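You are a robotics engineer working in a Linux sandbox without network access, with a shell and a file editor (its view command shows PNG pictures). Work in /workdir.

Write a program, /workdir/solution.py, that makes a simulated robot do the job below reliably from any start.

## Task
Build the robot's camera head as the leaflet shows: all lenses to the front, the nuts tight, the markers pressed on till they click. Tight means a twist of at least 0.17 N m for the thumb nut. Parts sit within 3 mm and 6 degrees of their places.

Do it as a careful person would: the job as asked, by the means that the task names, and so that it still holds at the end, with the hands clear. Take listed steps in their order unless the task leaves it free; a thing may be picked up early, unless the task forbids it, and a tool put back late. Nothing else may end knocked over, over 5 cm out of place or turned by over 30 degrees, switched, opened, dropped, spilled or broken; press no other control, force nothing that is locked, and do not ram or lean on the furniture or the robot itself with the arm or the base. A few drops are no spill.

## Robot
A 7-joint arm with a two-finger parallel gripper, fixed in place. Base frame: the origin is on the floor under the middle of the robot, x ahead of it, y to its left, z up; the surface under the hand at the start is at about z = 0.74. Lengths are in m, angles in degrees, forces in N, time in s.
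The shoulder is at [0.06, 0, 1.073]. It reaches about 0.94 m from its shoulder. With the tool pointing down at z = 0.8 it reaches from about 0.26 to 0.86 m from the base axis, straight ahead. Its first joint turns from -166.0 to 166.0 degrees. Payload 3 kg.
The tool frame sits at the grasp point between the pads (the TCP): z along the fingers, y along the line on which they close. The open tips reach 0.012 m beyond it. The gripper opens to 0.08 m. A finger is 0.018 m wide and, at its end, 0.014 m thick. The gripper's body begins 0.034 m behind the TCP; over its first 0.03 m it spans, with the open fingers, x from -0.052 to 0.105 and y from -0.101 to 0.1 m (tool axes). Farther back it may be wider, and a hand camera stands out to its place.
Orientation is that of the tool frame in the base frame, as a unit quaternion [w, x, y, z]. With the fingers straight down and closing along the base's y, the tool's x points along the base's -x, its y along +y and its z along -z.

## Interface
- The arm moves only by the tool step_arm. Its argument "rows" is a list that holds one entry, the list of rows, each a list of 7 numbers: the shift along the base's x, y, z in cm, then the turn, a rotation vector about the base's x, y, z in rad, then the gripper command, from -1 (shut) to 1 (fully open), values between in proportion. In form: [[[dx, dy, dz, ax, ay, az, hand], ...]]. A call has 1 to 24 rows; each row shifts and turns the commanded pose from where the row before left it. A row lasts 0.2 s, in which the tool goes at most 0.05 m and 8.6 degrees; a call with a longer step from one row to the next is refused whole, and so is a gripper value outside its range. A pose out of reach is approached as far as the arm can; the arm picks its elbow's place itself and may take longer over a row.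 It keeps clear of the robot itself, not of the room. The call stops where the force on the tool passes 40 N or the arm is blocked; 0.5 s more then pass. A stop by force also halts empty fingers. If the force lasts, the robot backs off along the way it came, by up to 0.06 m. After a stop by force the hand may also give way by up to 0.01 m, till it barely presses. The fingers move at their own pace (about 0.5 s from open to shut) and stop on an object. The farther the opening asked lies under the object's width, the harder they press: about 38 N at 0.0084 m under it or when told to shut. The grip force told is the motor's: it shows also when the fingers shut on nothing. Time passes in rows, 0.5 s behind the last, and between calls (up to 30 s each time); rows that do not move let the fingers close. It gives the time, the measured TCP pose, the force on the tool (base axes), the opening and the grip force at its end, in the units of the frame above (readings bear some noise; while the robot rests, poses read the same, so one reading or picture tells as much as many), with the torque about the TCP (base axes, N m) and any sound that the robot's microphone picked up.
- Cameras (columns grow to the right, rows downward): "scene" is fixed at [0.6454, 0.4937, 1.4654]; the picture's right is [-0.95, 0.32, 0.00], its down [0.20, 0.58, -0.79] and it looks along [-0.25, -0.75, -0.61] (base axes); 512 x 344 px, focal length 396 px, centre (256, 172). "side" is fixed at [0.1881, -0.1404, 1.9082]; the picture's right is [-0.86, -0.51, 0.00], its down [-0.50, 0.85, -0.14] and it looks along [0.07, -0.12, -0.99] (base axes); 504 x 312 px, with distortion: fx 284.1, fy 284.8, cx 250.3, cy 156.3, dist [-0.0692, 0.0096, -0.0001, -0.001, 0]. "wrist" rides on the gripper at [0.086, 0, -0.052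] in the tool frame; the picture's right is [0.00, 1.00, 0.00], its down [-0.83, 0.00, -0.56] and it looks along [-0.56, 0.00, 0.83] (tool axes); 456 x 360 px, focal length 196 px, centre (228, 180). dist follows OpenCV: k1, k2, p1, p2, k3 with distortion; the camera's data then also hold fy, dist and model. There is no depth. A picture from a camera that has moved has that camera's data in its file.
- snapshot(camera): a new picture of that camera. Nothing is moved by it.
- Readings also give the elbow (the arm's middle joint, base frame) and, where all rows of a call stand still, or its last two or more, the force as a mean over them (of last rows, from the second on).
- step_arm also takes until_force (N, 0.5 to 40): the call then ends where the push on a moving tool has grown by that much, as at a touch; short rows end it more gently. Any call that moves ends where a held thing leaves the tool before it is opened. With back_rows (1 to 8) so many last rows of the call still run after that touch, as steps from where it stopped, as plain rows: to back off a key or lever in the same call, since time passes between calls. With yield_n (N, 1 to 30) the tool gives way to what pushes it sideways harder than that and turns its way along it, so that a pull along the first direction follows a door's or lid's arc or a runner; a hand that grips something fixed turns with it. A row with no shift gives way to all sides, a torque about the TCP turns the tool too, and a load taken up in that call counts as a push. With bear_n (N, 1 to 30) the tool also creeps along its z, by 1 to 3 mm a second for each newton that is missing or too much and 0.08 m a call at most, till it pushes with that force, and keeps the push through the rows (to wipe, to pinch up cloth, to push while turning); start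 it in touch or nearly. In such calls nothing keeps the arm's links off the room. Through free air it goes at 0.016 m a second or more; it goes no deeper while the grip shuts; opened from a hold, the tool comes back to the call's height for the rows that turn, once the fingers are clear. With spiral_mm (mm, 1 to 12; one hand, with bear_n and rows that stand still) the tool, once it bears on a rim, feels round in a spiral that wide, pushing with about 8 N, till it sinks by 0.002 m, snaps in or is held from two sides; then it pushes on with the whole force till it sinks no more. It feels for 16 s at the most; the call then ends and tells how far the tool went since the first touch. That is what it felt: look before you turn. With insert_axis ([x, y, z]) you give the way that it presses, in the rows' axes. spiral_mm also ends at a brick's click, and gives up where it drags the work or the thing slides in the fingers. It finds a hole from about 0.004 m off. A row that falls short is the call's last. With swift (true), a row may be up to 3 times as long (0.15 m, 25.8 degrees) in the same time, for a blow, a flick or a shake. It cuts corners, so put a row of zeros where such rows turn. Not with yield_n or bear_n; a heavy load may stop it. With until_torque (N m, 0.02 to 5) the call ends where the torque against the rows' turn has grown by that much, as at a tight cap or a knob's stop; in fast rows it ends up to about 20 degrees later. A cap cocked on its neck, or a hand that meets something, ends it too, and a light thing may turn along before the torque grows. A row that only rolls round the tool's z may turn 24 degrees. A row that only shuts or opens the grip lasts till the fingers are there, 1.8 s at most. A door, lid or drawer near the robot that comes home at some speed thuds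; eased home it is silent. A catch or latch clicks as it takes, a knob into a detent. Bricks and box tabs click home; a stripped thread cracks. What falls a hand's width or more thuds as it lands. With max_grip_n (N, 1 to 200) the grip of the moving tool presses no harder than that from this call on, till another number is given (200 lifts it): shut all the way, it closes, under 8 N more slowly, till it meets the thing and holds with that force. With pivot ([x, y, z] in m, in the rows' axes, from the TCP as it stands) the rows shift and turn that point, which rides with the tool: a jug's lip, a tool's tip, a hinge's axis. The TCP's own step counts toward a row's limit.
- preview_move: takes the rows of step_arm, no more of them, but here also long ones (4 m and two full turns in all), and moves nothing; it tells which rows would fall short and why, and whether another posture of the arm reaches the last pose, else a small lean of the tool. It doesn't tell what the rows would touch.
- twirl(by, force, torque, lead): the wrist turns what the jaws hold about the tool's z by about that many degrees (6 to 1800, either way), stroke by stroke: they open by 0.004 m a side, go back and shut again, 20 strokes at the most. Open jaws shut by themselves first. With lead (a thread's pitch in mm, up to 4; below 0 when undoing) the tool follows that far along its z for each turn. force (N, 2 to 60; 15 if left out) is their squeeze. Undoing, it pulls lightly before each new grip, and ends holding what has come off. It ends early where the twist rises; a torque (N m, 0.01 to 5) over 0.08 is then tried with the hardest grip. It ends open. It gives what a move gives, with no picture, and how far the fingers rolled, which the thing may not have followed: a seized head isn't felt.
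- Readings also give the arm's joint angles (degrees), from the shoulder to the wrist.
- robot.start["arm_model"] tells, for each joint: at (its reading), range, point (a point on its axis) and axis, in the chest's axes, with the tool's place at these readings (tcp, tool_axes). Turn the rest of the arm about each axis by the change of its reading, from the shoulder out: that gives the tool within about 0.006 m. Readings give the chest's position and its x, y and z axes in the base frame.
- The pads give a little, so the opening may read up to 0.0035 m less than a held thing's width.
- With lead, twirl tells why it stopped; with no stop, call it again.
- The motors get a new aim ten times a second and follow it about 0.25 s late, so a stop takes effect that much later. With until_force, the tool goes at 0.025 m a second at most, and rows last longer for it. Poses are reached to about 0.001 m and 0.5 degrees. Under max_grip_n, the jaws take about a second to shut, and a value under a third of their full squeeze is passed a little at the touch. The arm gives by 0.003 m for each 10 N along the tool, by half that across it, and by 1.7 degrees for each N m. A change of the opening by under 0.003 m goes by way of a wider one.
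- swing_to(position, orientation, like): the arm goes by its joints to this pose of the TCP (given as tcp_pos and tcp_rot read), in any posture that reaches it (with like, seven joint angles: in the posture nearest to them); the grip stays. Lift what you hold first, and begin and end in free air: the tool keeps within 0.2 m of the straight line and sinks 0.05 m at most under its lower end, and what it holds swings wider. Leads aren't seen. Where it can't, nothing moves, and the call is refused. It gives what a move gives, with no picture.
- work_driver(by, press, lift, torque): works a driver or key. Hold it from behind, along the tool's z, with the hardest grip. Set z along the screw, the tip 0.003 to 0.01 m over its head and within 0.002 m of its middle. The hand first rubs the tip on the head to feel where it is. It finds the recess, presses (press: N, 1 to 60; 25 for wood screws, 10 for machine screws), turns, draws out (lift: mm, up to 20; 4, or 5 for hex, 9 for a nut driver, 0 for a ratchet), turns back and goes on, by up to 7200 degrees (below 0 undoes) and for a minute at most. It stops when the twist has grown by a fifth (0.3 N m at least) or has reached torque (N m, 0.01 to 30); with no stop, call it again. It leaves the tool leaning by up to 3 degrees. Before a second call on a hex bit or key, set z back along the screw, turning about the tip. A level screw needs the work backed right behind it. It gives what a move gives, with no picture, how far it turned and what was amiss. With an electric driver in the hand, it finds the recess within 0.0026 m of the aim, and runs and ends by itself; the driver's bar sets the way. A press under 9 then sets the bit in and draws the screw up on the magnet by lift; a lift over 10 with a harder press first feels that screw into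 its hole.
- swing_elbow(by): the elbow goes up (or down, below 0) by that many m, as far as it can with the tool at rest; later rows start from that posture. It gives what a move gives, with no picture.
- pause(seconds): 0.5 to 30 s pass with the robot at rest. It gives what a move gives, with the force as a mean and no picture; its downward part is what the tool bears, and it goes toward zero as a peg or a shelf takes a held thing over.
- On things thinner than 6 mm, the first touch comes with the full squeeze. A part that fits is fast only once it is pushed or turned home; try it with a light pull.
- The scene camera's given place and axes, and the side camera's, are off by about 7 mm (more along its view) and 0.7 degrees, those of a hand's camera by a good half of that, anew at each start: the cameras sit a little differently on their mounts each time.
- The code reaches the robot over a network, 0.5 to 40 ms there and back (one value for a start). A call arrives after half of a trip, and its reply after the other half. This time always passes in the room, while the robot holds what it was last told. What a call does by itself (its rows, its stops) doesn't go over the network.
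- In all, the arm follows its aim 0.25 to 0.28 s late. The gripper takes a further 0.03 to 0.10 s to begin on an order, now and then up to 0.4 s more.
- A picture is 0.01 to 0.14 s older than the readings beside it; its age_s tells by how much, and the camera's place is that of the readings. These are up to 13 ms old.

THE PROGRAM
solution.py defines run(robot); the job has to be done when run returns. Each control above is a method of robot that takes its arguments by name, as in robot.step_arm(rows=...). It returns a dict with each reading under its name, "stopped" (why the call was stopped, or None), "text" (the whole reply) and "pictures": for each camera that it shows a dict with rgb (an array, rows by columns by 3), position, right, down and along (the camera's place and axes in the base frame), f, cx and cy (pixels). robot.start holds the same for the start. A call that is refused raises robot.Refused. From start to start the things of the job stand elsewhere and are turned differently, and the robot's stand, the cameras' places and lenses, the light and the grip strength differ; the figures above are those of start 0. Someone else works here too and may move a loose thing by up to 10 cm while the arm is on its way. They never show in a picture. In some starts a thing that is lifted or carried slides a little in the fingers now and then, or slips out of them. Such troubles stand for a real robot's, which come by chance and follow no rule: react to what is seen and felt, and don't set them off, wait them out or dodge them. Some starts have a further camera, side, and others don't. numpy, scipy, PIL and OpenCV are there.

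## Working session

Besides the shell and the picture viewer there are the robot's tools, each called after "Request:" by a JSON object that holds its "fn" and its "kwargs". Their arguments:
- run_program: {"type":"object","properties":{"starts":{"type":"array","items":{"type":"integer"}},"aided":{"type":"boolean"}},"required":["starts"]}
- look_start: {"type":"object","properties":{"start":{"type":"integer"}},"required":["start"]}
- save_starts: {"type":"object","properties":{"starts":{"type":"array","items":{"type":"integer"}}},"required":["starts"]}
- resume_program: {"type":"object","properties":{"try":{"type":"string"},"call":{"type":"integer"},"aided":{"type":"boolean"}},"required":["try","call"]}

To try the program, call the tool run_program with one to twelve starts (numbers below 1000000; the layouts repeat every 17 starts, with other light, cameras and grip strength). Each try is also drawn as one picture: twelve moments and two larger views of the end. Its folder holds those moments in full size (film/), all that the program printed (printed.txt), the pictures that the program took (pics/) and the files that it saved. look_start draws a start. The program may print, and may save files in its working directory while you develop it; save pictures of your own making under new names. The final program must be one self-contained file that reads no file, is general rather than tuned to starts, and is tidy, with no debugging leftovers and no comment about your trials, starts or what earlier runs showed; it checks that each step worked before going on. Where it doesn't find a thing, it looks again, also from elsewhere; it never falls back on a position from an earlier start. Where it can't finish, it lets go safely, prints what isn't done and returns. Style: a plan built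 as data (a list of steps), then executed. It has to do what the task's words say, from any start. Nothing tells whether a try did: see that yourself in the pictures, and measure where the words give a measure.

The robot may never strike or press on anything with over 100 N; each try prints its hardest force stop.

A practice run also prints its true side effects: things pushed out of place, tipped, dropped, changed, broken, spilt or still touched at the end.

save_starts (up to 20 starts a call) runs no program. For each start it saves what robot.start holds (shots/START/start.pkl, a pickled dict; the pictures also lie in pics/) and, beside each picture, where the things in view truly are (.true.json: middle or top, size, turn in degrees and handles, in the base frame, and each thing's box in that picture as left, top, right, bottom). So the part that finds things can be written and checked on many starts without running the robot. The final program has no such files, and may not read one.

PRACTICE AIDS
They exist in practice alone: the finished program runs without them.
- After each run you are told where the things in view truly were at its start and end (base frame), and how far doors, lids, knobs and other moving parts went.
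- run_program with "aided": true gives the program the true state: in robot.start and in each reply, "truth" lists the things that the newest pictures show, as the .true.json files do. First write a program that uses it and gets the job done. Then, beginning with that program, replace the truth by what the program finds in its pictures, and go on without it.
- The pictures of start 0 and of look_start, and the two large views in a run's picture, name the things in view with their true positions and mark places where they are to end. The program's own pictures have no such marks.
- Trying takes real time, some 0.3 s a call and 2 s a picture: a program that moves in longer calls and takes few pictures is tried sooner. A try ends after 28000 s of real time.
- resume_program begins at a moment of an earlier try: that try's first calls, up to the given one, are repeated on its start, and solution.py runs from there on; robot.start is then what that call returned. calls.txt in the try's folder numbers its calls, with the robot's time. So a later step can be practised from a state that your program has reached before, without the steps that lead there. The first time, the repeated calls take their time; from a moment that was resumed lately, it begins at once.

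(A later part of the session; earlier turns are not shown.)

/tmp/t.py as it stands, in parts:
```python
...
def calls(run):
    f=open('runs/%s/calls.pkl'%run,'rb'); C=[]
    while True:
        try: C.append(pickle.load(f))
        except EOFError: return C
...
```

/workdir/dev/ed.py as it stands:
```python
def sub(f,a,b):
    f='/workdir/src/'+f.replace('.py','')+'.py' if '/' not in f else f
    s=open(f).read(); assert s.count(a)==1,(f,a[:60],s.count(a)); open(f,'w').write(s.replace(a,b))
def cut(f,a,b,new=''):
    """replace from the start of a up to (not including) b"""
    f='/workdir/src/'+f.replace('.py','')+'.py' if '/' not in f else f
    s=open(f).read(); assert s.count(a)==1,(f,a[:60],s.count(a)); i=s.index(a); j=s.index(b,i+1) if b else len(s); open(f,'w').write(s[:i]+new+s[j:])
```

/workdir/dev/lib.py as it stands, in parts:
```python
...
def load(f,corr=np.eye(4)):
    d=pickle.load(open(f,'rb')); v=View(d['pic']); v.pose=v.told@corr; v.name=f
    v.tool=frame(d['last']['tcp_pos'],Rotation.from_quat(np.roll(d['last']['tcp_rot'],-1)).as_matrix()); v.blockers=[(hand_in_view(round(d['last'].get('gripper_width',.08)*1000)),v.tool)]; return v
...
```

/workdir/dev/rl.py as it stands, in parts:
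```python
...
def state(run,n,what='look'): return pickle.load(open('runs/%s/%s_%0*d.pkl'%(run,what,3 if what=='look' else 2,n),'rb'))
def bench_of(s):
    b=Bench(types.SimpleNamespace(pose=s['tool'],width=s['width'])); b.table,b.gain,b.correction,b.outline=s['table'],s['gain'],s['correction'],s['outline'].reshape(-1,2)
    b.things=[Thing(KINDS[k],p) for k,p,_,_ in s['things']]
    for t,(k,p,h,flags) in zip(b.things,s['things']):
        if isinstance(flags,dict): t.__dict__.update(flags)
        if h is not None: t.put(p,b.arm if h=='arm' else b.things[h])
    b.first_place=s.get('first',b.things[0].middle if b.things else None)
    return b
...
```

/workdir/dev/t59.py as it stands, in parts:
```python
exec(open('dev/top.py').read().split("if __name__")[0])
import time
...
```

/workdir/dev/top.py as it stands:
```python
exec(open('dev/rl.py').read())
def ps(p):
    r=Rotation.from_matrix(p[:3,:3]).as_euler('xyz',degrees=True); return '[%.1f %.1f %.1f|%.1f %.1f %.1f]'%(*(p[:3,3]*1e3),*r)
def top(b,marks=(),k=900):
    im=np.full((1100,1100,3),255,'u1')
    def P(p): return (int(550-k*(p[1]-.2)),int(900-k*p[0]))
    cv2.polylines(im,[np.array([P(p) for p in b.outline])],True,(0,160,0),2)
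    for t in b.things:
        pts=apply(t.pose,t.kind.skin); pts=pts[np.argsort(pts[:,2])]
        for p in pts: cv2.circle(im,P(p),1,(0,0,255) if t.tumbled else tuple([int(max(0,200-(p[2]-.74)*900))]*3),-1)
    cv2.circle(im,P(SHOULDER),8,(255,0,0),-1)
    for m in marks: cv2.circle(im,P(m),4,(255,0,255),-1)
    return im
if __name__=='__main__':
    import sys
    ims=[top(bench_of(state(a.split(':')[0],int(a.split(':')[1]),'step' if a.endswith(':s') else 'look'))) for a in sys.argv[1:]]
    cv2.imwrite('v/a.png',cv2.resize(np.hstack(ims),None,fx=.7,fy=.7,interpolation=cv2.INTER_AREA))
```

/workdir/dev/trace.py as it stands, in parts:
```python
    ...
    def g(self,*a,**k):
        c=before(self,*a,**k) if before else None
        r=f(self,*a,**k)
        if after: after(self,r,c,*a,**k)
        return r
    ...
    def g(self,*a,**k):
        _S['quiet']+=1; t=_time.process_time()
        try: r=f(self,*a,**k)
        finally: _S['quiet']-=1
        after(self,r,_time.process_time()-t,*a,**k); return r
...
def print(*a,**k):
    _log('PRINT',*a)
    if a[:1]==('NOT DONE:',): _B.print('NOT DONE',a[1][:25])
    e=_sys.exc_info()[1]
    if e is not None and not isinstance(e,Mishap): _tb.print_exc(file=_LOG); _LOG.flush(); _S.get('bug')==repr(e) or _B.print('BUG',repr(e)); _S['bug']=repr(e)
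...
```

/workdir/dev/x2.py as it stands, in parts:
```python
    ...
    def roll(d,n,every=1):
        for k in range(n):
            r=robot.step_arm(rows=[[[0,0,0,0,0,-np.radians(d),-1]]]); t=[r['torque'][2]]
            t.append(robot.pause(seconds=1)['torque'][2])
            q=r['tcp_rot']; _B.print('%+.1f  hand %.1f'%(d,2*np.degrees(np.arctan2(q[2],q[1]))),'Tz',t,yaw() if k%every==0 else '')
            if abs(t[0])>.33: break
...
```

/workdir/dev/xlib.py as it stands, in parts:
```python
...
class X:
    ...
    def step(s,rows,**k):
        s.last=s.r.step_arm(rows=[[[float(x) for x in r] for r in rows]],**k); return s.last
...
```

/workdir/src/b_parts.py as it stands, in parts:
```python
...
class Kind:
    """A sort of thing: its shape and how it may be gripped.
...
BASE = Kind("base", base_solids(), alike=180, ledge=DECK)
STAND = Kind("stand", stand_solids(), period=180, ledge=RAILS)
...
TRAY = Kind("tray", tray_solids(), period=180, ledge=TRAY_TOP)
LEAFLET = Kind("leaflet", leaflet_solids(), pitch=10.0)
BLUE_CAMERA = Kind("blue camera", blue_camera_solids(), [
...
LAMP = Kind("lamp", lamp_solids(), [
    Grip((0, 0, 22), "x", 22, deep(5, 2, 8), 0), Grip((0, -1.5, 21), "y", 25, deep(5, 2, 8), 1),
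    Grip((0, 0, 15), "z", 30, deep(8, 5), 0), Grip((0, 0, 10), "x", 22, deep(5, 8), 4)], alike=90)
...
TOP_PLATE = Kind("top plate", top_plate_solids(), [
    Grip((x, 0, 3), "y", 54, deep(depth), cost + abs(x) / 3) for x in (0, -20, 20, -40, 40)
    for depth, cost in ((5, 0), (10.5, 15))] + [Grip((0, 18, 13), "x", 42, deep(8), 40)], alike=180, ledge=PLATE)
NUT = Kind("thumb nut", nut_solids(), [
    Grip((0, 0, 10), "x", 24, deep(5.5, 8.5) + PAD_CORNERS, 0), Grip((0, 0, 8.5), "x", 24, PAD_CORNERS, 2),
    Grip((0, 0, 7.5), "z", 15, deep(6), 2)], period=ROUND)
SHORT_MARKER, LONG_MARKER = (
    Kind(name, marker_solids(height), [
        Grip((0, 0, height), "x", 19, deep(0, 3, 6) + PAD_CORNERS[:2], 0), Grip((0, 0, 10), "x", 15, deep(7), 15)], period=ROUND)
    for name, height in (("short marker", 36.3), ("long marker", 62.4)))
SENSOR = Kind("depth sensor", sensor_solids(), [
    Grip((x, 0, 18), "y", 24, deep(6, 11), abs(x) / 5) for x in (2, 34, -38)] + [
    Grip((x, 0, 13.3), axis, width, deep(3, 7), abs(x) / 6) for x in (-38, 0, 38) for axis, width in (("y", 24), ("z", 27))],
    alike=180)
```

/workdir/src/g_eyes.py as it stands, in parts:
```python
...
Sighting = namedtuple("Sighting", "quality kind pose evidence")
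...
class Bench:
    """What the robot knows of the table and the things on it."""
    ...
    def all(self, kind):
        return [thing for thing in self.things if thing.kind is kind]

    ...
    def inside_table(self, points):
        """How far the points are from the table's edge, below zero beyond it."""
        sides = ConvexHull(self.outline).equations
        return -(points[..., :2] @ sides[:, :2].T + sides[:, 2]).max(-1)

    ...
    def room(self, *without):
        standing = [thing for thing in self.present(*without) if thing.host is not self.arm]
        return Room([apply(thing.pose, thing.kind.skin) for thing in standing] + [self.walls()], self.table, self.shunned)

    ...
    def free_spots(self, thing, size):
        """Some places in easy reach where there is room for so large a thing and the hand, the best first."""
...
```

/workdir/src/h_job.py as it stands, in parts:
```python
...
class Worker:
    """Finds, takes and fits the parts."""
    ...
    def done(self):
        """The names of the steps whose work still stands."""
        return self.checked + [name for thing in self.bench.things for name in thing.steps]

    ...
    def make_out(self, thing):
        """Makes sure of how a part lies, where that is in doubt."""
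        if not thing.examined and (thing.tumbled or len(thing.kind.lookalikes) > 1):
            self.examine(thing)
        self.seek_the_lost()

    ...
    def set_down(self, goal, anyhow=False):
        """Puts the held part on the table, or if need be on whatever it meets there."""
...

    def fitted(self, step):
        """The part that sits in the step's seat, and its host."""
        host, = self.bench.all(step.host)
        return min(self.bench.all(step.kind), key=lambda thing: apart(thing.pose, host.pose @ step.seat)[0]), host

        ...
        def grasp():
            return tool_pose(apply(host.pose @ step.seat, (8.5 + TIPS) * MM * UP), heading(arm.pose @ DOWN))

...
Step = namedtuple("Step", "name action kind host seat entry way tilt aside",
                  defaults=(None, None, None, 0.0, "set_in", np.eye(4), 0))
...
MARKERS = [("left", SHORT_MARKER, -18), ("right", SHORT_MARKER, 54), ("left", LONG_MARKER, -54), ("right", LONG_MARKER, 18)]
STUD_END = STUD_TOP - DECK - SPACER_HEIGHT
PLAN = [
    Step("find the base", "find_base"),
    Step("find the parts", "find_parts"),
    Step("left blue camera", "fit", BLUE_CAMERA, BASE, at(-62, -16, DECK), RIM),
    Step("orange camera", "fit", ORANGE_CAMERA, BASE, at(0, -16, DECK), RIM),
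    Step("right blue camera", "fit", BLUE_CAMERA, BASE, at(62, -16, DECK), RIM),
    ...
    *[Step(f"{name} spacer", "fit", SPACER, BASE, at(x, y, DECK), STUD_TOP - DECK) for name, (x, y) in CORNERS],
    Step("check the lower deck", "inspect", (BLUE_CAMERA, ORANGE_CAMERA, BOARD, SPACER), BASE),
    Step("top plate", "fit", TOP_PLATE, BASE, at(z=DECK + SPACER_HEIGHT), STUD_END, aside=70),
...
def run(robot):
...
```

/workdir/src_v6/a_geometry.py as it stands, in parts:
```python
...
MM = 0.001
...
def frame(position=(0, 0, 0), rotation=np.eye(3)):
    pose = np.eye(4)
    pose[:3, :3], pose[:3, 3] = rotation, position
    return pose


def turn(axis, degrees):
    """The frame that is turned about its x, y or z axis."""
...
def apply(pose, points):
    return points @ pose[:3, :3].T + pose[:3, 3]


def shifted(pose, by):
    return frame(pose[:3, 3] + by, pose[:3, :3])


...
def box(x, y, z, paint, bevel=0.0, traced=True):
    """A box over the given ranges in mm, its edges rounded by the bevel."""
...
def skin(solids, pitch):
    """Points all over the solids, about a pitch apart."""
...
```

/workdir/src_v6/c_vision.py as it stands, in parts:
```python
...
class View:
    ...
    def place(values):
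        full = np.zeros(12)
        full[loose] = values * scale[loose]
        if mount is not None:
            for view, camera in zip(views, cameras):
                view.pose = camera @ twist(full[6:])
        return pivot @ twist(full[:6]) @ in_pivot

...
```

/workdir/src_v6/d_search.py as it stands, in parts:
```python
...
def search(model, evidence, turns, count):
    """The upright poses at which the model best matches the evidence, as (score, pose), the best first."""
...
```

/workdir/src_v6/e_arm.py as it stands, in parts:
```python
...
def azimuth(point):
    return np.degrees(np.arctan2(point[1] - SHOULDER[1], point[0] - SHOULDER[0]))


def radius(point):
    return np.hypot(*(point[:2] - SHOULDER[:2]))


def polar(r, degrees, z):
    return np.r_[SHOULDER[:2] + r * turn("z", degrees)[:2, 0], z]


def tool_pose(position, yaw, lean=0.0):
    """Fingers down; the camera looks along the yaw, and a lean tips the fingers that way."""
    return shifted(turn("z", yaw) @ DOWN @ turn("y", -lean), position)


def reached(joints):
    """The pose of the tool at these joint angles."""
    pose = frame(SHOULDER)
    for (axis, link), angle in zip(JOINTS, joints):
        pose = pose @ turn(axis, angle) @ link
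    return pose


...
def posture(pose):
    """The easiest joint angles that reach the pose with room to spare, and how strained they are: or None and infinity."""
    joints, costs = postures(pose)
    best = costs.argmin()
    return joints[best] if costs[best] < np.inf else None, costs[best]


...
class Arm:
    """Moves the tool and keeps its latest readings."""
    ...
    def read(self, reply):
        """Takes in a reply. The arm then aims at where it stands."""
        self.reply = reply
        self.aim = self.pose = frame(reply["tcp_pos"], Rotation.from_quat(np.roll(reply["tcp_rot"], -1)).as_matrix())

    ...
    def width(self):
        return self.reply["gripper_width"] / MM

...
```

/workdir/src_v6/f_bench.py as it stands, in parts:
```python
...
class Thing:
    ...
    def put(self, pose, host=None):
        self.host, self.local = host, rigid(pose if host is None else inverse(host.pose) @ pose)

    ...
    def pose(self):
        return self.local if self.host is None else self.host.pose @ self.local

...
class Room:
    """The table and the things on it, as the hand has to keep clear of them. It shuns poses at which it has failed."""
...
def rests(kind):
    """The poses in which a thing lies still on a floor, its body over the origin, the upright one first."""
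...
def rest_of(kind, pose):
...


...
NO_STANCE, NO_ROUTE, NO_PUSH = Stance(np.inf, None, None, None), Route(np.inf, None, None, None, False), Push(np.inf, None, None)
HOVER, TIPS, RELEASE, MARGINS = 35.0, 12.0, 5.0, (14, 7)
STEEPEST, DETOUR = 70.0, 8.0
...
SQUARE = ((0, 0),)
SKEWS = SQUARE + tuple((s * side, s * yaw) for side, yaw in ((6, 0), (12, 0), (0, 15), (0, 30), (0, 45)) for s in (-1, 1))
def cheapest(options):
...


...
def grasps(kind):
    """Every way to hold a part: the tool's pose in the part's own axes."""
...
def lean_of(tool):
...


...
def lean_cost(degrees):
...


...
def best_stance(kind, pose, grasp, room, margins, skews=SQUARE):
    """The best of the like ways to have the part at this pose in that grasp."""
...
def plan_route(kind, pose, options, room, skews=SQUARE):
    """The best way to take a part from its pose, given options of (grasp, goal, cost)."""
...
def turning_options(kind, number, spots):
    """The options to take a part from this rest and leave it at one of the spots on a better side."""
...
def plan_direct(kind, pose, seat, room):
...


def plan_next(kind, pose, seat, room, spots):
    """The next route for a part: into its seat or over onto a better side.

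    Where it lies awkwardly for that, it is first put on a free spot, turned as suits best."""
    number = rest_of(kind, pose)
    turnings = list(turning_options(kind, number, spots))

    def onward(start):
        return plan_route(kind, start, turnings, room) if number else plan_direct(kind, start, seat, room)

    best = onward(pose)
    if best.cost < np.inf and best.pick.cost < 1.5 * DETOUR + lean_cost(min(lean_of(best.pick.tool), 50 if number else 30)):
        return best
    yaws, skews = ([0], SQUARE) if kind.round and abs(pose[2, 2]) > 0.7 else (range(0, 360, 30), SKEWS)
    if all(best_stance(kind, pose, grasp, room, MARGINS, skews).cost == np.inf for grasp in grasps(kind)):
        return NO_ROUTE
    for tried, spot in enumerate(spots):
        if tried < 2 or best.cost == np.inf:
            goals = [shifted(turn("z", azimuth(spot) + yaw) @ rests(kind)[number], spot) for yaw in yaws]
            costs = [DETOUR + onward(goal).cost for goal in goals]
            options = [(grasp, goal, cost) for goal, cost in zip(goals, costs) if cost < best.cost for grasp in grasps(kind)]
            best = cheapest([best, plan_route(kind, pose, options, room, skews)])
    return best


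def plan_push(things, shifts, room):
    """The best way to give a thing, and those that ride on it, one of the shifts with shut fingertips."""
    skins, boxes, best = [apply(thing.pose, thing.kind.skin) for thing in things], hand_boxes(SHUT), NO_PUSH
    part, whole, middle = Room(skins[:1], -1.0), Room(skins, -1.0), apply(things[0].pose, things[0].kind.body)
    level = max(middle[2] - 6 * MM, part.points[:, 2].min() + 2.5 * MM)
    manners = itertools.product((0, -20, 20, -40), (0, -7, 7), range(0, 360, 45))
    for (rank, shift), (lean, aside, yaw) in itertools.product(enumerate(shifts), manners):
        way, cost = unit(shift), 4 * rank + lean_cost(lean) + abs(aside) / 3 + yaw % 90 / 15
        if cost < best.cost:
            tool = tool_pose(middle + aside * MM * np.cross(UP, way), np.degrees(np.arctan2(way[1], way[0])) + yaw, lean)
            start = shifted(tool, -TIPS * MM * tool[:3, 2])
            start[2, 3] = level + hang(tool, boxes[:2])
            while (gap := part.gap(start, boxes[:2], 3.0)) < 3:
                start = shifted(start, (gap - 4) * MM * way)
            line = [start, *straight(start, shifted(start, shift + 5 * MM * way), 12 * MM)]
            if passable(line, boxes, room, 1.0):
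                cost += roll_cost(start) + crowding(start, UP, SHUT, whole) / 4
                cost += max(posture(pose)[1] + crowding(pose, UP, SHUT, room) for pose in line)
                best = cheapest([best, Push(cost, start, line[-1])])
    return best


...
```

```bash
cd /workdir && cat > dev/t60.py <<'E'
import pickle,glob,numpy as np,re,ast
free=[]
for f in glob.glob('runs/036_*/calls.pkl'):
    h=open(f,'rb')
    try:
        while True:
            n,c,k,r=pickle.load(h)
            if c=='swing_to': free.append(r['torque'][2])
    except EOFError: pass
print('noise',np.mean(free),np.std(free),len(free))
T=[];F=[]
for f in glob.glob('runs/03[26]_*/log.txt')+glob.glob('runs/02[678]_*/log.txt'):
    for l in open(f):
        m=re.search(r'withstands (True|False) (\[.*\])',l)
        if m: (T if m[1]=='True' else F).append((f[5:17],ast.literal_eval(m[2])[1:-1]))
print(len(T),len(F))
print('last2',np.percentile([np.mean(t[-2:]) for _,t in T],[0,10,25,50,75,90,100]))
print('last3',np.percentile([np.mean(t[-3:]) for _,t in T if len(t)>2],[0,10,25,50,75,90,100]))
print('rows',np.percentile([len(t) for _,t in T],[0,10,25,50,75,90,100]))
for n,t in F[:14]: print(n,[round(100*x) for x in t])
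E
python dev/t60.py; grep -h "CALL twirl" runs/036_start13[36]/log.txt | cut -c1-260 | head -12
```

```text
noise 0.0009538152610441767 0.020612943732014718 996
144 27
last2 [0.2   0.215 0.225 0.245 0.265 0.28  0.32 ]
last3 [0.09666667 0.19       0.20166667 0.21333333 0.23166667 0.24333333
 0.26666667]
rows [ 1.    3.    6.    9.   16.25 19.   20.  ]
032_start100 [0, 1, -3, 2, -3, -2, -1, 0, 1, -3, -4, -2, 4, 2, 6, 2, 2, 2, 11, 9]
036_start133 [5, 4, -1, -2, 4, 1, -1, 0, 0, 5, 7, 1, 5, 5, 4, 11, 14, 16, 17, 13]
032_start116 [-1, 1, -2, 1, 2, 5, 4, 6, 3, 0, 7, 5, 6, 12, 13, 18, 15, 19, 13, 21]
032_start112 [3, 0, -2, 0, -2, 6, 5, 1, 5, 7, 5, 4, 7, 6, 7, 15, 20, 14, 23, 18]
036_start140 [-2, 5, 1, -1, -3, 2, 2, 3, 3, 4, 5, 4, 7, 4, 6, 3, 7, 10, 8, 13]
036_start140 [9, 15, 15, 13, 15, 19, 22, 19, 22, 14, 11, 12, 7, 5, 5, 4, 1, -4, -4, 10]
036_start139 [0, 1, 4, -4, 1, 3, 3, 6, 3, 4, 6, 5, 2, 6, 4, 4, 9, 6, 12, 14]
036_start143 [2, -1, -2, -2, 2, 4, -6, 0, 1, 1, 3, -2, -1, 4, 7, 4, 6, 7, 8, 3]
032_start109 [-2, 2, 1, 2, -2, 3, 5, 0, 1, 3, 2, -3, 5, 5, 4, 4, 4, 8, 7, 7]
032_start113 [9, 7, 8, 11, 11, 14, 14, 8, 1, 4, 4, -7, -5, -5, 13, 20, 12, 23, 17, 24]
032_start113 [2, -3, 1, 3, 2, 1, 1, 0, 0, 6, 8, 5, 3, 13, 8, 7, 7, 16, 14, 13]
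026_start6/l [9, 9, 8, 5, 13, 13, 13, 18, 14, 16, 14, 11, 9, 7, 5, 1, -4, -13, 4, 14]
026_start12/ [2, 1, -1, 2, -3, 3, 1, 1, 7, 7, 6, 1, 7, 5, 8, 12, 16, 19, 8, 21]
026_start12/ [3, 3, 7, 9, 9, 10, 14, 20, 23, 21, 24, 21, 21, 24, 20, 13, 13, 15, 12, 7]
 240  403.9   CALL twirl {'by': 720, 'force': 15, 'torque': 0.258, 'lead': 1.0} | fingers rolled: 720.0 strokes: 6 F [-0.5, 0.6, -0.1] T [-0.01, 0.0, 0.01] z 854.2 w 37.9
 242  454.4   CALL twirl {'by': 720, 'force': 15, 'torque': 0.258, 'lead': 1.0} | fingers rolled: 720.0 strokes: 6 F [0.4, 0.1, 0.9] T [0.03, 0.0, -0.03] z 852.2 w 37.5
 244  505.0   CALL twirl {'by': 720, 'force': 15, 'torque': 0.258, 'lead': 1.0} | fingers rolled: 720.0 strokes: 6 F [0.1, -0.7, 0.1] T [-0.03, 0.0, -0.02] z 852.4 w 37.2
 286  600.4   CALL twirl {'by': 720, 'force': 15, 'torque': 0.258, 'lead': 1.0} | fingers rolled: 720.0 strokes: 5 F [0.1, 0.7, 0.3] T [0.01, 0.01, 0.0] z 853.2 w 36.5
 288  644.3   CALL twirl {'by': 720, 'force': 15, 'torque': 0.258, 'lead': 1.0} | fingers rolled: 720.0 strokes: 6 F [0.0, 0.5, 0.0] T [0.0, 0.03, 0.01] z 853.3 w 36.5
 290  694.0   CALL twirl {'by': 720, 'force': 15, 'torque': 0.258, 'lead': 1.0} | fingers rolled: 720.0 strokes: 6 F [0.6, -0.7, 0.0] T [0.02, 0.01, 0.0] z 852.5 w 37.1
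 314  763.2   CALL twirl {'by': 720, 'force': 15, 'torque': 0.258, 'lead': 1.0} | fingers rolled: 204.0 strokes: 3 stopped: the twist at the wrist rose to the torque asked for F [-0.7, 0.3, 0.2] T [0.02, 0.02, -0.01] z 853.2 w 34.7
 347  834.3   CALL twirl {'by': 720, 'force': 15, 'torque': 0.258, 'lead': 1.0} | fingers rolled: 720.0 strokes: 5 F [0.0, 0.4, 0.3] T [-0.02, 0.01, 0.02] z 855.1 w 36.6
 349  878.7   CALL twirl {'by': 720, 'force': 15, 'torque': 0.258, 'lead': 1.0} | fingers rolled: 720.0 strokes: 6 F [-0.4, 0.1, -0.2] T [-0.02, 0.0, -0.01] z 852.9 w 37.5
 351  929.6   CALL twirl {'by': 720, 'force': 15, 'torque': 0.258, 'lead': 1.0} | fingers rolled: 720.0 strokes: 6 F [-0.1, -0.2, 0.2] T [0.02, 0.02, -0.01] z 853.6 w 37.5
 397 1033.3   CALL twirl {'by': 720, 'force': 15, 'torque': 0.258, 'lead': 1.0} | fingers rolled: 720.0 strokes: 6 F [0.5, 0.1, 0.7] T [0.03, 0.01, -0.01] z 851.5 w 37.6
 399 1083.9   CALL twirl {'by': 720, 'force': 15, 'torque': 0.258, 'lead': 1.0} | fingers rolled: 720.0 strokes: 6 F [0.5, -0.3, 0.1] T [0.01, 0.01, 0.01] z 852.7 w 37.4
```

```bash
cd /workdir && cat > dev/dry.py <<'E'
"""dry.py first last : kinematic dry runs (no vision, no physics) on rearranged layouts"""
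exec(open('dev/top.py').read().split("if __name__")[0])
import builtins as B
RUNS={}
for d in sorted(glob.glob('runs/03[236]_start*')):
    if os.path.exists(d+'/step_02.pkl'): RUNS[int(d.split('start')[1])%17]=d[5:]
class Rob:
    class Refused(Exception): pass
    def __init__(s,tool): s.pose=tool; s.w=80; s.grasp=20; s.j=posture(tool)[0]; s.bad=0; s.start=s.reply()
    def reply(s,**k): return dict({'tcp_pos':s.pose[:3,3],'tcp_rot':np.roll(Rotation.from_matrix(s.pose[:3,:3]).as_quat(),1),'joint angles':s.j,'gripper_width':s.w*MM,'stopped':None},**k)
    def step_arm(s,rows,until_force=None,**k):
        for r in rows[0]:
            s.pose=frame(s.pose[:3,3]+np.array(r[:3])/100,Rotation.from_rotvec(r[3:6]).as_matrix()@s.pose[:3,:3]); s.w=(r[6]+1)*40 or s.grasp
        j=posture(s.pose)[0]
        if j is None: s.bad+=1; LOG.append('offreach@'+CUR[0])
        else: s.j=j
        return s.reply(stopped='touch' if until_force==2 else None,heard='snap' if until_force==3 else '')
    def swing_to(s,like,**k): s.j=np.array(like); s.pose=reached(like); return s.reply()
    def twirl(s,**k): return s.reply(stopped='tight')
LOG=[];CUR=['']
Bench.look=lambda b:None; Bench.follow=lambda *a:True; Bench.notice=lambda *a:False; Bench.review=lambda *a:None
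Bench.match=lambda b,kind,pose,*a,**k:Sighting(1,kind,pose,100); Bench.ways=lambda b,t,*a:[Sighting(1,t.kind,t.pose,100)]
Worker.withstands=lambda *a:True; Worker.check_hold=lambda *a:True
_pick=Worker.pick
def pick(w,t,r):
    w.arm.robot.grasp=r.grasp.width
    if not r.final: LOG.append('detour '+t.kind.name)
    if r.cost>80: LOG.append('cost %d %s'%(r.cost,t.kind.name))
    return _pick(w,t,r)
Worker.pick=pick
def free(b,t,gap):
    grp=[t]+[o for o in b.things if o is not t and np.linalg.norm((o.middle-t.middle)[:2])<.1 and t.kind in(TRAY,STAND) and o.pose[2,3]>b.table+.004]
    return grp
def layout(seed):
    R=np.random.default_rng(seed); b=bench_of(state(RUNS[sorted(RUNS)[seed%len(RUNS)]],2,'step'))
    for t in b.things:
        if t.kind in(LEAFLET,TOP_PLATE) or t.pose[2,3]>b.table+.004 or (not t.kind.big and R.random()<.4): continue
        grp=free(b,t,0); old=[o.pose for o in grp]
        others=cKDTree(np.vstack([apply(o.pose,o.kind.skin[::3])[:,:2] for o in b.things if o not in grp]))
        for _ in range(30):
            d=R.uniform(0,.05 if t.kind.big else .1)*turn('z',R.uniform(0,360))[:3,0]; yaw=R.uniform(-180,180) if t.kind is BASE or not t.kind.big else R.uniform(-25,25)
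            M=frame(t.middle+d)@turn('z',yaw)@frame(-t.middle); P=np.vstack([apply(M@p,o.kind.skin[::3]) for o,p in zip(grp,old)]); r=radius(t.middle+d)
            if others.query(P[:,:2])[0].min()>.022 and b.inside_table(P).min()>.02 and (.42<r<.75 if t.kind is BASE else .25<r<.87):
                for o,p in zip(grp,old): o.put(M@p)
                break
    b.first_place=b.all(BASE)[0].middle
    return b
def dry(seed):
    b=layout(seed); rob=Rob(tool_pose(polar(.45,azimuth(b.first_place),1.08),azimuth(b.first_place))); LOG.clear(); H={}
    def init(w,robot):
        w.arm=b.arm=Arm(robot); w.bench=b; w.checked=[s.name for s in PLAN[:2]]; w.held=w.pinch=None; H['w']=w
    Worker.__init__=init
    def pr(*a):
        if a[0]=='done:':
            o=[s.name for s in PLAN if s.name not in H['w'].done()]; CUR[0]=o[0] if o else ''
        else: LOG.append(' '.join(a)[:110])
    globals()['print']=pr; t0=time.time(); run(rob); globals()['print']=B.print
    B.print(seed,'%.0fs'%(time.time()-t0),dict(Counter(LOG)),flush=True); return b
if __name__=='__main__':
    for seed in range(int(sys.argv[1]),int(sys.argv[2])): dry(seed)
E
export OMP_NUM_THREADS=1 OPENBLAS_NUM_THREADS=1; (timeout 550 python dev/dry.py 0 25 > v/dry0.txt 2>&1 & timeout 550 python dev/dry.py 25 50 > v/dry1.txt 2>&1; wait); cut -c1-420 v/dry0.txt v/dry1.txt
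```

```text
0 40s {'detour lamp': 1}
1 16s {}
2 14s {}
3 14s {}
4 27s {'detour depth sensor': 1}
5 13s {}
6 29s {'detour depth sensor': 1}
7 19s {}
8 16s {}
9 23s {'detour lamp': 1}
10 24s {}
11 12s {}
12 51s {'setback at right lamp: there was no way to grip the lamp': 1, 'detour lamp': 1}
13 11s {}
14 13s {}
15 22s {'detour lamp': 1}
16 20s {'detour lamp': 1}
17 12s {}
18 12s {}
19 14s {}
20 23s {}
21 37s {'detour depth sensor': 1, 'detour lamp': 1}
22 12s {}
23 28s {'detour depth sensor': 1}
24 14s {}
25 57s {'detour lamp': 1}
26 18s {}
27 16s {}
28 15s {}
29 21s {'detour lamp': 1}
30 15s {'detour circuit board': 1}
31 16s {}
32 15s {}
33 222s {'setback at right lamp: there was no way to grip the lamp': 9, 'NOT DONE: right lamp, check the upper deck, take the hand away': 1}
34 14s {}
35 43s {}
36 12s {}
37 13s {}
38 47s {'detour blue camera': 1, 'detour depth sensor': 1}
```

```bash
cd /workdir && cat > dev/t61.py <<'E'
exec(open('dev/dry.py').read().split("if __name__=='__main__':\n    for seed")[0])
import copy
ims=[]
class Halt(BaseException): pass
def nudge(w,thing,seat):
    b=w.bench; thing.tumbled=True; ims.append(top(b,[seat[:3,3]])); k=thing.kind; room=b.room(thing)
    B.print(ps(thing.pose),'r',radius(thing.middle),'seat',ps(seat),'r',radius(seat[:3,3]))
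    B.print('pick',sorted(round(min(999,best_stance(k,thing.pose,g,room,MARGINS,SKEWS).cost)) for g in grasps(k))[:10])
    B.print('place',sorted(round(min(999,best_stance(k,seat,g,room,(RELEASE,)).cost)) for g in grasps(k))[:10])
    pickle.dump(([(t.kind.name,t.pose) for t in b.things],seat),open('v/case%d.pkl'%SEED,'wb'))
    raise Halt()
Worker.nudge=nudge
for SEED in map(int,sys.argv[1:]):
    try: dry(SEED)
    except Halt: pass
cv2.imwrite('v/a.png',cv2.resize(np.hstack(ims),None,fx=.6,fy=.6,interpolation=cv2.INTER_AREA))
E
export OMP_NUM_THREADS=1; timeout 500 python dev/t61.py 12 33 39
```

```text
[528.6 555.9 740.3|0.0 0.0 105.8] r 0.7283595972937698 seat [417.1 550.8 834.3|0.0 0.0 97.7] r 0.6564372046481404
pick [999, 999, 999, 999, 999, 999, 999, 999, 999, 999]
place [7, 8, 8, 8, 9, 9, 9, 10, 10, 10]
[697.4 -88.9 740.3|0.0 0.0 -61.9] r 0.642385841248233 seat [562.0 138.8 834.3|0.0 0.0 105.9] r 0.5208252337386479
pick [999, 999, 999, 999, 999, 999, 999, 999, 999, 999]
place [7, 8, 8, 8, 8, 9, 9, 9, 10, 10]
39 28s {}
```

View /workdir/v/a.png

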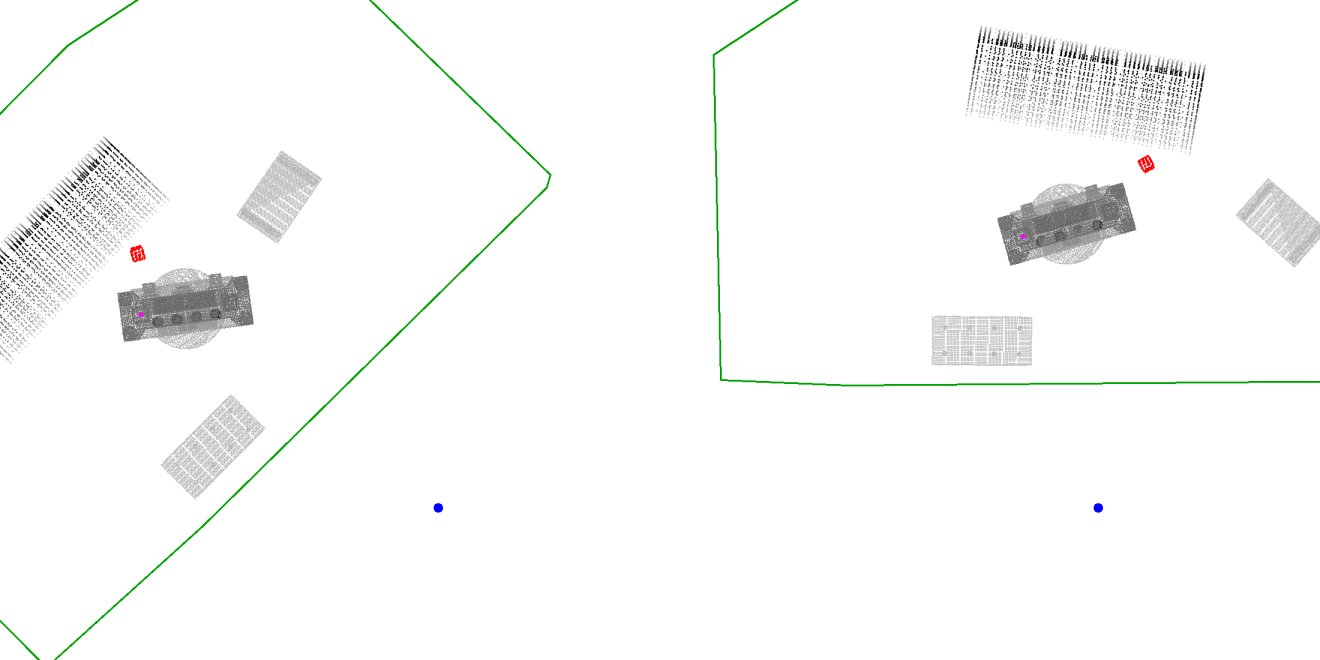

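```bash
cd /workdir && cat > dev/t62.py <<'E'
exec(open('dev/dry.py').read().split("if __name__=='__main__':\n    for seed")[0])
def gaps(b):
    L=cKDTree(apply(b.all(LEAFLET)[0].pose,LEAFLET.skin)[:,:2]); A=cKDTree(apply(b.all(BASE)[0].pose,BASE.skin)[:,:2]); o=[]
    for t in b.things:
        if not t.kind.big:
            P=apply(t.pose,t.kind.skin[::5])[:,:2]; o.append((round(L.query(P)[0].min()*1e3),round(A.query(P)[0].min()*1e3),t.kind.name[:6]))
    return sorted(o,key=lambda x:x[0]+x[1])[:3],min(x[0] for x in o),min(x[1] for x in o)
for k in sorted(RUNS): B.print(k,*gaps(bench_of(state(RUNS[k],2,'step'))))
for seed in (12,33):
    b=layout(seed); B.print(seed,gaps(b))
    for t in b.all(LAMP):
        room=b.room(t); B.print('  ',ps(t.pose),sorted(round(min(999,best_stance(LAMP,t.pose,g,room,MARGINS,SKEWS).cost)) for g in grasps(LAMP))[:6])
E
python dev/t62.py
```

```text
0 [(61, 57, 'spacer'), (164, 38, 'spacer'), (129, 84, 'blue c')] 56 34
1 [(99, 124, 'spacer'), (182, 44, 'blue c'), (260, 54, 'spacer')] 99 44
2 [(83, 48, 'blue c'), (126, 126, 'blue c'), (270, 59, 'spacer')] 83 48
3 [(46, 113, 'spacer'), (120, 47, 'blue c'), (197, 33, 'depth ')] 46 33
4 [(56, 85, 'blue c'), (237, 34, 'spacer'), (245, 84, 'thumb ')] 56 34
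5 [(46, 66, 'blue c'), (63, 52, 'spacer'), (167, 69, 'blue c')] 46 52
6 [(46, 79, 'lamp'), (101, 97, 'blue c'), (175, 31, 'blue c')] 46 31
7 [(96, 67, 'blue c'), (147, 111, 'blue c'), (243, 88, 'spacer')] 96 67
8 [(101, 86, 'spacer'), (146, 68, 'blue c'), (185, 40, 'depth ')] 75 40
9 [(30, 51, 'blue c'), (143, 22, 'blue c'), (36, 181, 'lamp')] 30 22
10 [(37, 131, 'blue c'), (129, 116, 'spacer'), (103, 194, 'blue c')] 37 53
11 [(50, 68, 'spacer'), (82, 46, 'blue c'), (76, 113, 'blue c')] 50 46
12 [(40, 61, 'lamp'), (51, 150, 'blue c'), (191, 59, 'blue c')] 40 35
13 [(143, 65, 'blue c'), (93, 149, 'blue c'), (211, 75, 'thumb ')] 93 65
14 [(38, 38, 'blue c'), (111, 82, 'blue c'), (82, 166, 'spacer')] 38 38
15 [(83, 70, 'blue c'), (82, 161, 'orange'), (166, 84, 'blue c')] 82 59
16 [(33, 56, 'lamp'), (101, 150, 'blue c'), (167, 109, 'spacer')] 33 56
12 ([(17, 46, 'lamp'), (76, 82, 'blue c'), (73, 226, 'spacer')], 17, 35)
   [528.6 555.9 740.3|0.0 0.0 105.8] [7, 7, 7, 8, 8, 9]
   [699.3 366.4 740.3|0.0 0.0 -55.6] [0, 0, 0, 0, 0, 0]
33 ([(19, 45, 'lamp'), (155, 87, 'spacer'), (229, 30, 'blue c')], 19, 30)
   [697.4 -88.9 740.3|0.0 0.0 -61.9] [12, 13, 13, 13, 13, 14]
   [328.5 -454.2 740.3|0.0 0.0 146.1] [0, 0, 0, 0, 0, 0]
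```

```bash
cd /workdir && cp -r src src_v7 && cat > /tmp/e.py <<'E'
exec(open('dev/ed.py').read())
cut('f_bench','def plan_next(','def plan_push(','''def plan_lift(kind, pose, room):
    """The best way to take a part and put it back."""
    return plan_route(kind, pose, [(grasp, pose, 0) for grasp in grasps(kind)], room)


def plan_detour(kind, pose, room, spots, onward, best=NO_ROUTE):
    """The best route, unless the given one is better, that puts a part on a free spot, turned as suits the way onward."""
    yaws, skews = ([0], SQUARE) if kind.round and abs(pose[2, 2]) > 0.7 else (range(0, 360, 30), SKEWS)
    if all(best_stance(kind, pose, grasp, room, MARGINS, skews).cost == np.inf for grasp in grasps(kind)):
        return NO_ROUTE
    for tried, spot in enumerate(spots):
        if tried < 2 or best.cost == np.inf:
            goals = [shifted(turn("z", azimuth(spot) + yaw) @ rests(kind)[rest_of(kind, pose)], spot) for yaw in yaws]
            costs = [DETOUR + onward(goal).cost for goal in goals]
            options = [(grasp, goal, cost) for goal, cost in zip(goals, costs) if cost < best.cost for grasp in grasps(kind)]
            best = cheapest([best, plan_route(kind, pose, options, room, skews)])
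    return best


def plan_next(kind, pose, seat, room, spots):
    """The next route for a part: into its seat or over onto a better side, by a detour where it lies awkwardly for that."""
    number = rest_of(kind, pose)
    turnings = list(turning_options(kind, number, spots))

    def onward(start):
        return plan_route(kind, start, turnings, room) if number else plan_direct(kind, start, seat, room)

    best = onward(pose)
    if best.cost < np.inf and best.pick.cost < 1.5 * DETOUR + lean_cost(min(lean_of(best.pick.tool), 50 if number else 30)):
        return best
    return plan_detour(kind, pose, room, spots, onward, best)


''')
sub('h_job','''    def fitted(self, step):''','''    def make_room(self, step):
        """Moves those parts to free spots that the head, once it has grown, would hem in."""
        bench = self.bench
        base, = bench.all(BASE)
        parts = [thing for thing in bench.things if not (thing.kind.big or thing.seated)]
        low = bench.room(*parts)
        grown = Room([low.points, apply(base.pose, UPPER_DECK)], bench.table)
        for thing in parts * 2:
            kind, onward = thing.kind, functools.partial(plan_lift, thing.kind, room=grown)
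            if onward(thing.pose).cost >= plan_lift(kind, thing.pose, low).cost + 2 * DETOUR:
                self.make_out(thing)
                route = plan_detour(kind, thing.pose, bench.room(thing), bench.free_spots(thing, kind.model.radius), onward)
                if route.cost < np.inf and self.pick(thing, route):
                    self.set_down(route.place.pose)
        self.checked.append(step.name)

    def fitted(self, step):''')
sub('h_job','''    Step("check the lower deck",''','''    Step("make room for the hand", "make_room"),
    Step("check the lower deck",''')
sub('b_parts','''LEAFLET = Kind(''','''UPPER_DECK = skin([box((-120, 120), (-44, 44), (88, 110), "metal"), box((-95, 95), (-23, 12), (110, 124), "metal"),
                   box((-64, 64), (8, 28), (110, 166), "metal")], 4 * MM)
LEAFLET = Kind(''')
E
python /tmp/e.py && grep -n "def skin" -A12 src/*.py && cat > dev/t63.py <<'E'
exec(open('dev/dry.py').read().split("if __name__=='__main__':\n    for seed")[0])
for k in sorted(RUNS):
    b=bench_of(state(RUNS[k],10,'step')); base,=b.all(BASE); t0=time.time()
    parts=[t for t in b.things if not(t.kind.big or t.seated)]; low=b.room(*parts); grown=Room([low.points,apply(base.pose,UPPER_DECK)],b.table)
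    o=[(t.kind.name,round(min(999,plan_lift(t.kind,t.pose,low).cost)),round(min(999,plan_lift(t.kind,t.pose,grown).cost))) for t in parts]
    B.print(k,'%.1fs'%(time.time()-t0),[x for x in o if x[2]>12 or x[2]>x[1]+4])
E
python dev/t63.py
```

```text
src/a_geometry.py:136:def skin(solids, pitch):
src/a_geometry.py-137-    """Points all over the solids, about a pitch apart."""
src/a_geometry.py-138-    patches = []
src/a_geometry.py-139-    for solid in solids:
src/a_geometry.py-140-        for a, b, c in solid.points[ConvexHull(solid.points).simplices]:
src/a_geometry.py-141-            n = int(np.ceil(np.linalg.norm([a - b, b - c, c - a], axis=1).max() / pitch))
src/a_geometry.py-142-            i, j = np.triu_indices(n + 1)
src/a_geometry.py-143-            patches.append(a + np.outer(j, b - a) / n + np.outer(i, c - b) / n)
src/a_geometry.py-144-    points = np.vstack([solid.points for solid in solids] + patches)
src/a_geometry.py-145-    return points[np.unique((points / pitch).round(), axis=0, return_index=True)[1]]
src/a_geometry.py-146-
src/a_geometry.py-147-
src/a_geometry.py-148-class Model:
0 2.1s []
1 0.5s []
2 0.4s []
3 0.5s []
4 1.8s [('thumb nut', 3, 9), ('depth sensor', 47, 47)]
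5 0.8s []
6 1.8s [('depth sensor', 21, 40), ('lamp', 0, 9)]
7 0.4s []
8 0.6s []
9 0.8s []
10 0.4s []
11 0.8s []
12 3.8s [('thumb nut', 7, 14), ('lamp', 6, 999)]
13 0.5s []
14 0.7s []
15 0.7s []
16 1.4s [('lamp', 18, 41)]
```

```bash
cd /workdir && export OMP_NUM_THREADS=1 OPENBLAS_NUM_THREADS=1; (timeout 570 sh -c 'python dev/dry.py 12 13; python dev/dry.py 33 34; python dev/dry.py 39 70' > v/dry0.txt 2>&1 & timeout 570 python dev/dry.py 70 110 > v/dry1.txt 2>&1; wait); cat v/dry0.txt v/dry1.txt | grep -v '{}' | cut -c1-420; cat v/dry0.txt v/dry1.txt | wc -l
```

```text
12 91s {'setback at right lamp: there was no way to grip the lamp': 1, 'detour lamp': 1}
33 34s {'detour lamp': 1}
40 20s {'detour blue camera': 1, 'detour lamp': 1}
43 23s {'detour lamp': 1}
46 23s {'detour lamp': 1}
47 15s {'detour circuit board': 1}
48 25s {'detour depth sensor': 1}
49 27s {'detour lamp': 1}
51 18s {'detour lamp': 1}
53 17s {'detour blue camera': 1}
55 31s {'detour depth sensor': 1}
57 17s {'detour lamp': 1}
58 22s {'detour lamp': 1}
59 18s {'detour lamp': 1}
72 41s {'detour blue camera': 1, 'detour depth sensor': 1, 'detour lamp': 1}
74 245s {'detour depth sensor': 1, 'setback at top plate: there was no way to grip the top plate': 9, 'NOT DONE: top plate, front left thumb nut, tighten the front left thumb nut, back left thumb nut, tighten the ': 1}
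75 24s {'detour blue camera': 1, 'detour lamp': 1}
76 21s {'detour blue camera': 1, 'detour lamp': 1}
77 28s {'detour blue camera': 1, 'offreach@left long marker': 2, 'detour lamp': 1}
78 21s {'detour orange camera': 1}
80 21s {'detour lamp': 1}
81 21s {'detour blue camera': 1, 'detour circuit board': 1}
82 18s {'detour blue camera': 1}
37
```

```bash
cd /workdir && cat > dev/t64.py <<'E'
exec(open('dev/dry.py').read().split("if __name__=='__main__':\n    for seed")[0])
ims=[]
class Halt(BaseException): pass
def nudge(w,thing,seat):
    b=w.bench; thing.tumbled=True; ims.append(top(b,[seat[:3,3]])); k=thing.kind; room=b.room(thing)
    B.print(k.name,ps(thing.pose),'r',radius(thing.middle),'seat',ps(seat),'r',radius(seat[:3,3]))
    B.print('pick',sorted(round(min(999,best_stance(k,thing.pose,g,room,MARGINS,SKEWS).cost)) for g in grasps(k))[:10])
    B.print('place',sorted(round(min(999,best_stance(k,seat,g,room,(RELEASE,)).cost)) for g in grasps(k))[:10])
    B.print('pairs',[(round(lean_of(g.tool)),g.width,round(a),round(min(c,999))) for g in grasps(k) for a in [best_stance(k,thing.pose,g,room,MARGINS).cost] if a<np.inf for c in [best_stance(k,seat,g,room,(RELEASE,)).cost]][:40], 'spots',len(b.free_spots(thing,k.model.radius)))
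    raise Halt()
Worker.nudge=nudge
_pd=plan_detour
def plan_detour(kind,pose,room,spots,*a):
    r=_pd(kind,pose,room,spots,*a); B.print('detour',CUR[0],kind.name,r.cost,len(spots)); return r
for SEED in map(int,sys.argv[1:]):
    try: dry(SEED)
    except Halt: pass
cv2.imwrite('v/a.png',cv2.resize(np.hstack(ims),None,fx=.6,fy=.6,interpolation=cv2.INTER_AREA))
E
export OMP_NUM_THREADS=1; timeout 500 python dev/t64.py 12 74
```

```text
detour make room for the hand lamp inf 8
detour make room for the hand lamp inf 8
detour right lamp lamp inf 8
lamp [528.6 555.9 740.3|0.0 0.0 105.8] r 0.7283595972937698 seat [417.1 550.8 834.3|0.0 0.0 97.7] r 0.6564372046481404
pick [999, 999, 999, 999, 999, 999, 999, 999, 999, 999]
place [7, 8, 8, 8, 9, 9, 9, 10, 10, 10]
pairs [] spots 8
detour make room for the hand depth sensor 20.66385955373934 7
detour top plate top plate inf 0
top plate [870.5 226.5 760.3|0.0 0.0 -72.7] r 0.8415511917012085 seat [570.5 394.3 828.3|0.0 0.0 -119.2] r 0.6450395904115049
pick [999, 999, 999, 999, 999, 999, 999, 999, 999, 999]
place [0, 0, 0, 1, 1, 1, 1, 1, 1, 1]
pairs [] spots 0
```

View /workdir/v/a.png

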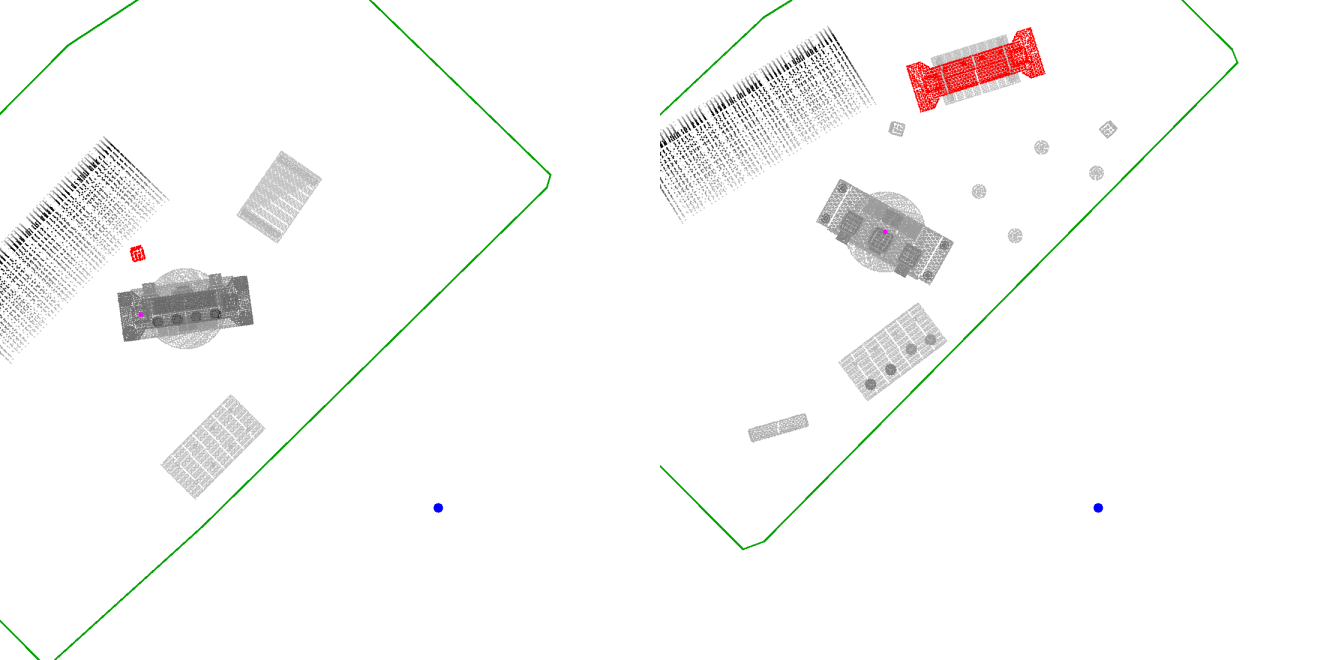

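```bash
cd /workdir && cat > /tmp/e.py <<'E'
exec(open('dev/ed.py').read())
cut('h_job','''        parts = [thing for thing in bench.things if not (thing.kind.big''','''            kind, onward =''','''        low = bench.room(*(thing for thing in bench.things if not (thing.kind.big or thing.seated)))
        grown = Room([low.points, apply(base.pose, UPPER_DECK)], bench.table)
        for thing in [thing for kind in step.kind for thing in bench.all(kind)] * 2:
''')
sub('h_job','''    Step("make room for the hand", "make_room"),
''','''    Step("keep the upper parts in reach", "make_room", UPPER_PARTS),
''')
sub('h_job','''    Step("left blue camera",''','''    Step("bring the upper parts in reach", "make_room", UPPER_PARTS),
    Step("left blue camera",''')
sub('h_job','''STUD_END = ''','''UPPER_PARTS = (NUT, SHORT_MARKER, LONG_MARKER, SENSOR, LAMP)
STUD_END = ''')
E
python /tmp/e.py
export OMP_NUM_THREADS=1 OPENBLAS_NUM_THREADS=1; (timeout 570 sh -c 'python dev/dry.py 12 13; python dev/dry.py 33 34; python dev/dry.py 60 70; python dev/dry.py 120 150' > v/dry0.txt 2>&1 & timeout 570 python dev/dry.py 83 120 > v/dry1.txt 2>&1; wait); cat v/dry0.txt v/dry1.txt | grep -v '{}' | cut -c1-300; cat v/dry0.txt v/dry1.txt | wc -l
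```

```text
12 29s {'detour lamp': 1}
33 28s {'detour lamp': 1}
61 125s {'setback at orange camera: there was no way to grip the orange camera': 9, 'NOT DONE: orange camera, right blue camera, circuit board, front left spacer, back left spacer, front right sp': 1}
63 20s {'detour lamp': 1}
64 23s {'detour circuit board': 1}
65 23s {'detour blue camera': 1, 'detour lamp': 1}
66 19s {'detour thumb nut': 1}
67 16s {'detour lamp': 1, 'offreach@depth sensor': 3}
68 16s {'detour blue camera': 1, 'offreach@depth sensor': 5}
121 28s {'detour blue camera': 1}
123 27s {'detour depth sensor': 1}
124 35s {'detour thumb nut': 1, 'detour lamp': 1}
126 18s {'detour circuit board': 1}
89 26s {'detour depth sensor': 1}
90 20s {'detour lamp': 1}
91 20s {'detour lamp': 1}
92 17s {'detour lamp': 1}
93 15s {'detour lamp': 1}
94 25s {'detour lamp': 1}
97 18s {'detour lamp': 1}
99 16s {'detour depth sensor': 1}
36
```

```bash
cd /workdir && tail -qn1 v/dry0.txt v/dry1.txt | cut -c1-100; export OMP_NUM_THREADS=1; a=$(( $(tail -n1 v/dry0.txt | cut -d' ' -f1) + 1 )); b=$(( $(tail -n1 v/dry1.txt | cut -d' ' -f1) + 1 )); timeout 500 python dev/t64.py 61 $a $b | cut -c1-300
```

```text
126 18s {'detour circuit board': 1}
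99 16s {'detour depth sensor': 1}
detour orange camera orange camera inf 8
orange camera [332.5 809.1 740.4|0.0 0.0 159.4] r 0.8577463102618951 seat [334.9 402.2 786.4|0.0 0.0 90.5] r 0.48716119906434513
pick [999, 999, 999, 999, 999, 999, 999, 999, 999, 999]
place [1, 2, 2, 2, 3, 3, 3, 4, 4, 5]
pairs [] spots 8
detour right lamp lamp 31.91700075370846 8
127 32s {'detour lamp': 1}
detour  thumb nut 26.553905542008813 8
detour  thumb nut inf 8
detour  thumb nut inf 8
detour keep the upper parts in reach thumb nut inf 8
detour keep the upper parts in reach thumb nut inf 8
detour back right thumb nut thumb nut inf 8
thumb nut [323.0 -84.2 740.2|0.0 0.0 -57.3] r 0.27611934797835114 seat [376.8 -138.5 840.2|0.0 0.0 -179.8] r 0.3457668160837754
pick [999, 999, 999, 999, 999, 999, 999, 999, 999, 999]
place [0, 0, 0, 1, 1, 1, 1, 1, 1, 1]
pairs [] spots 8
```

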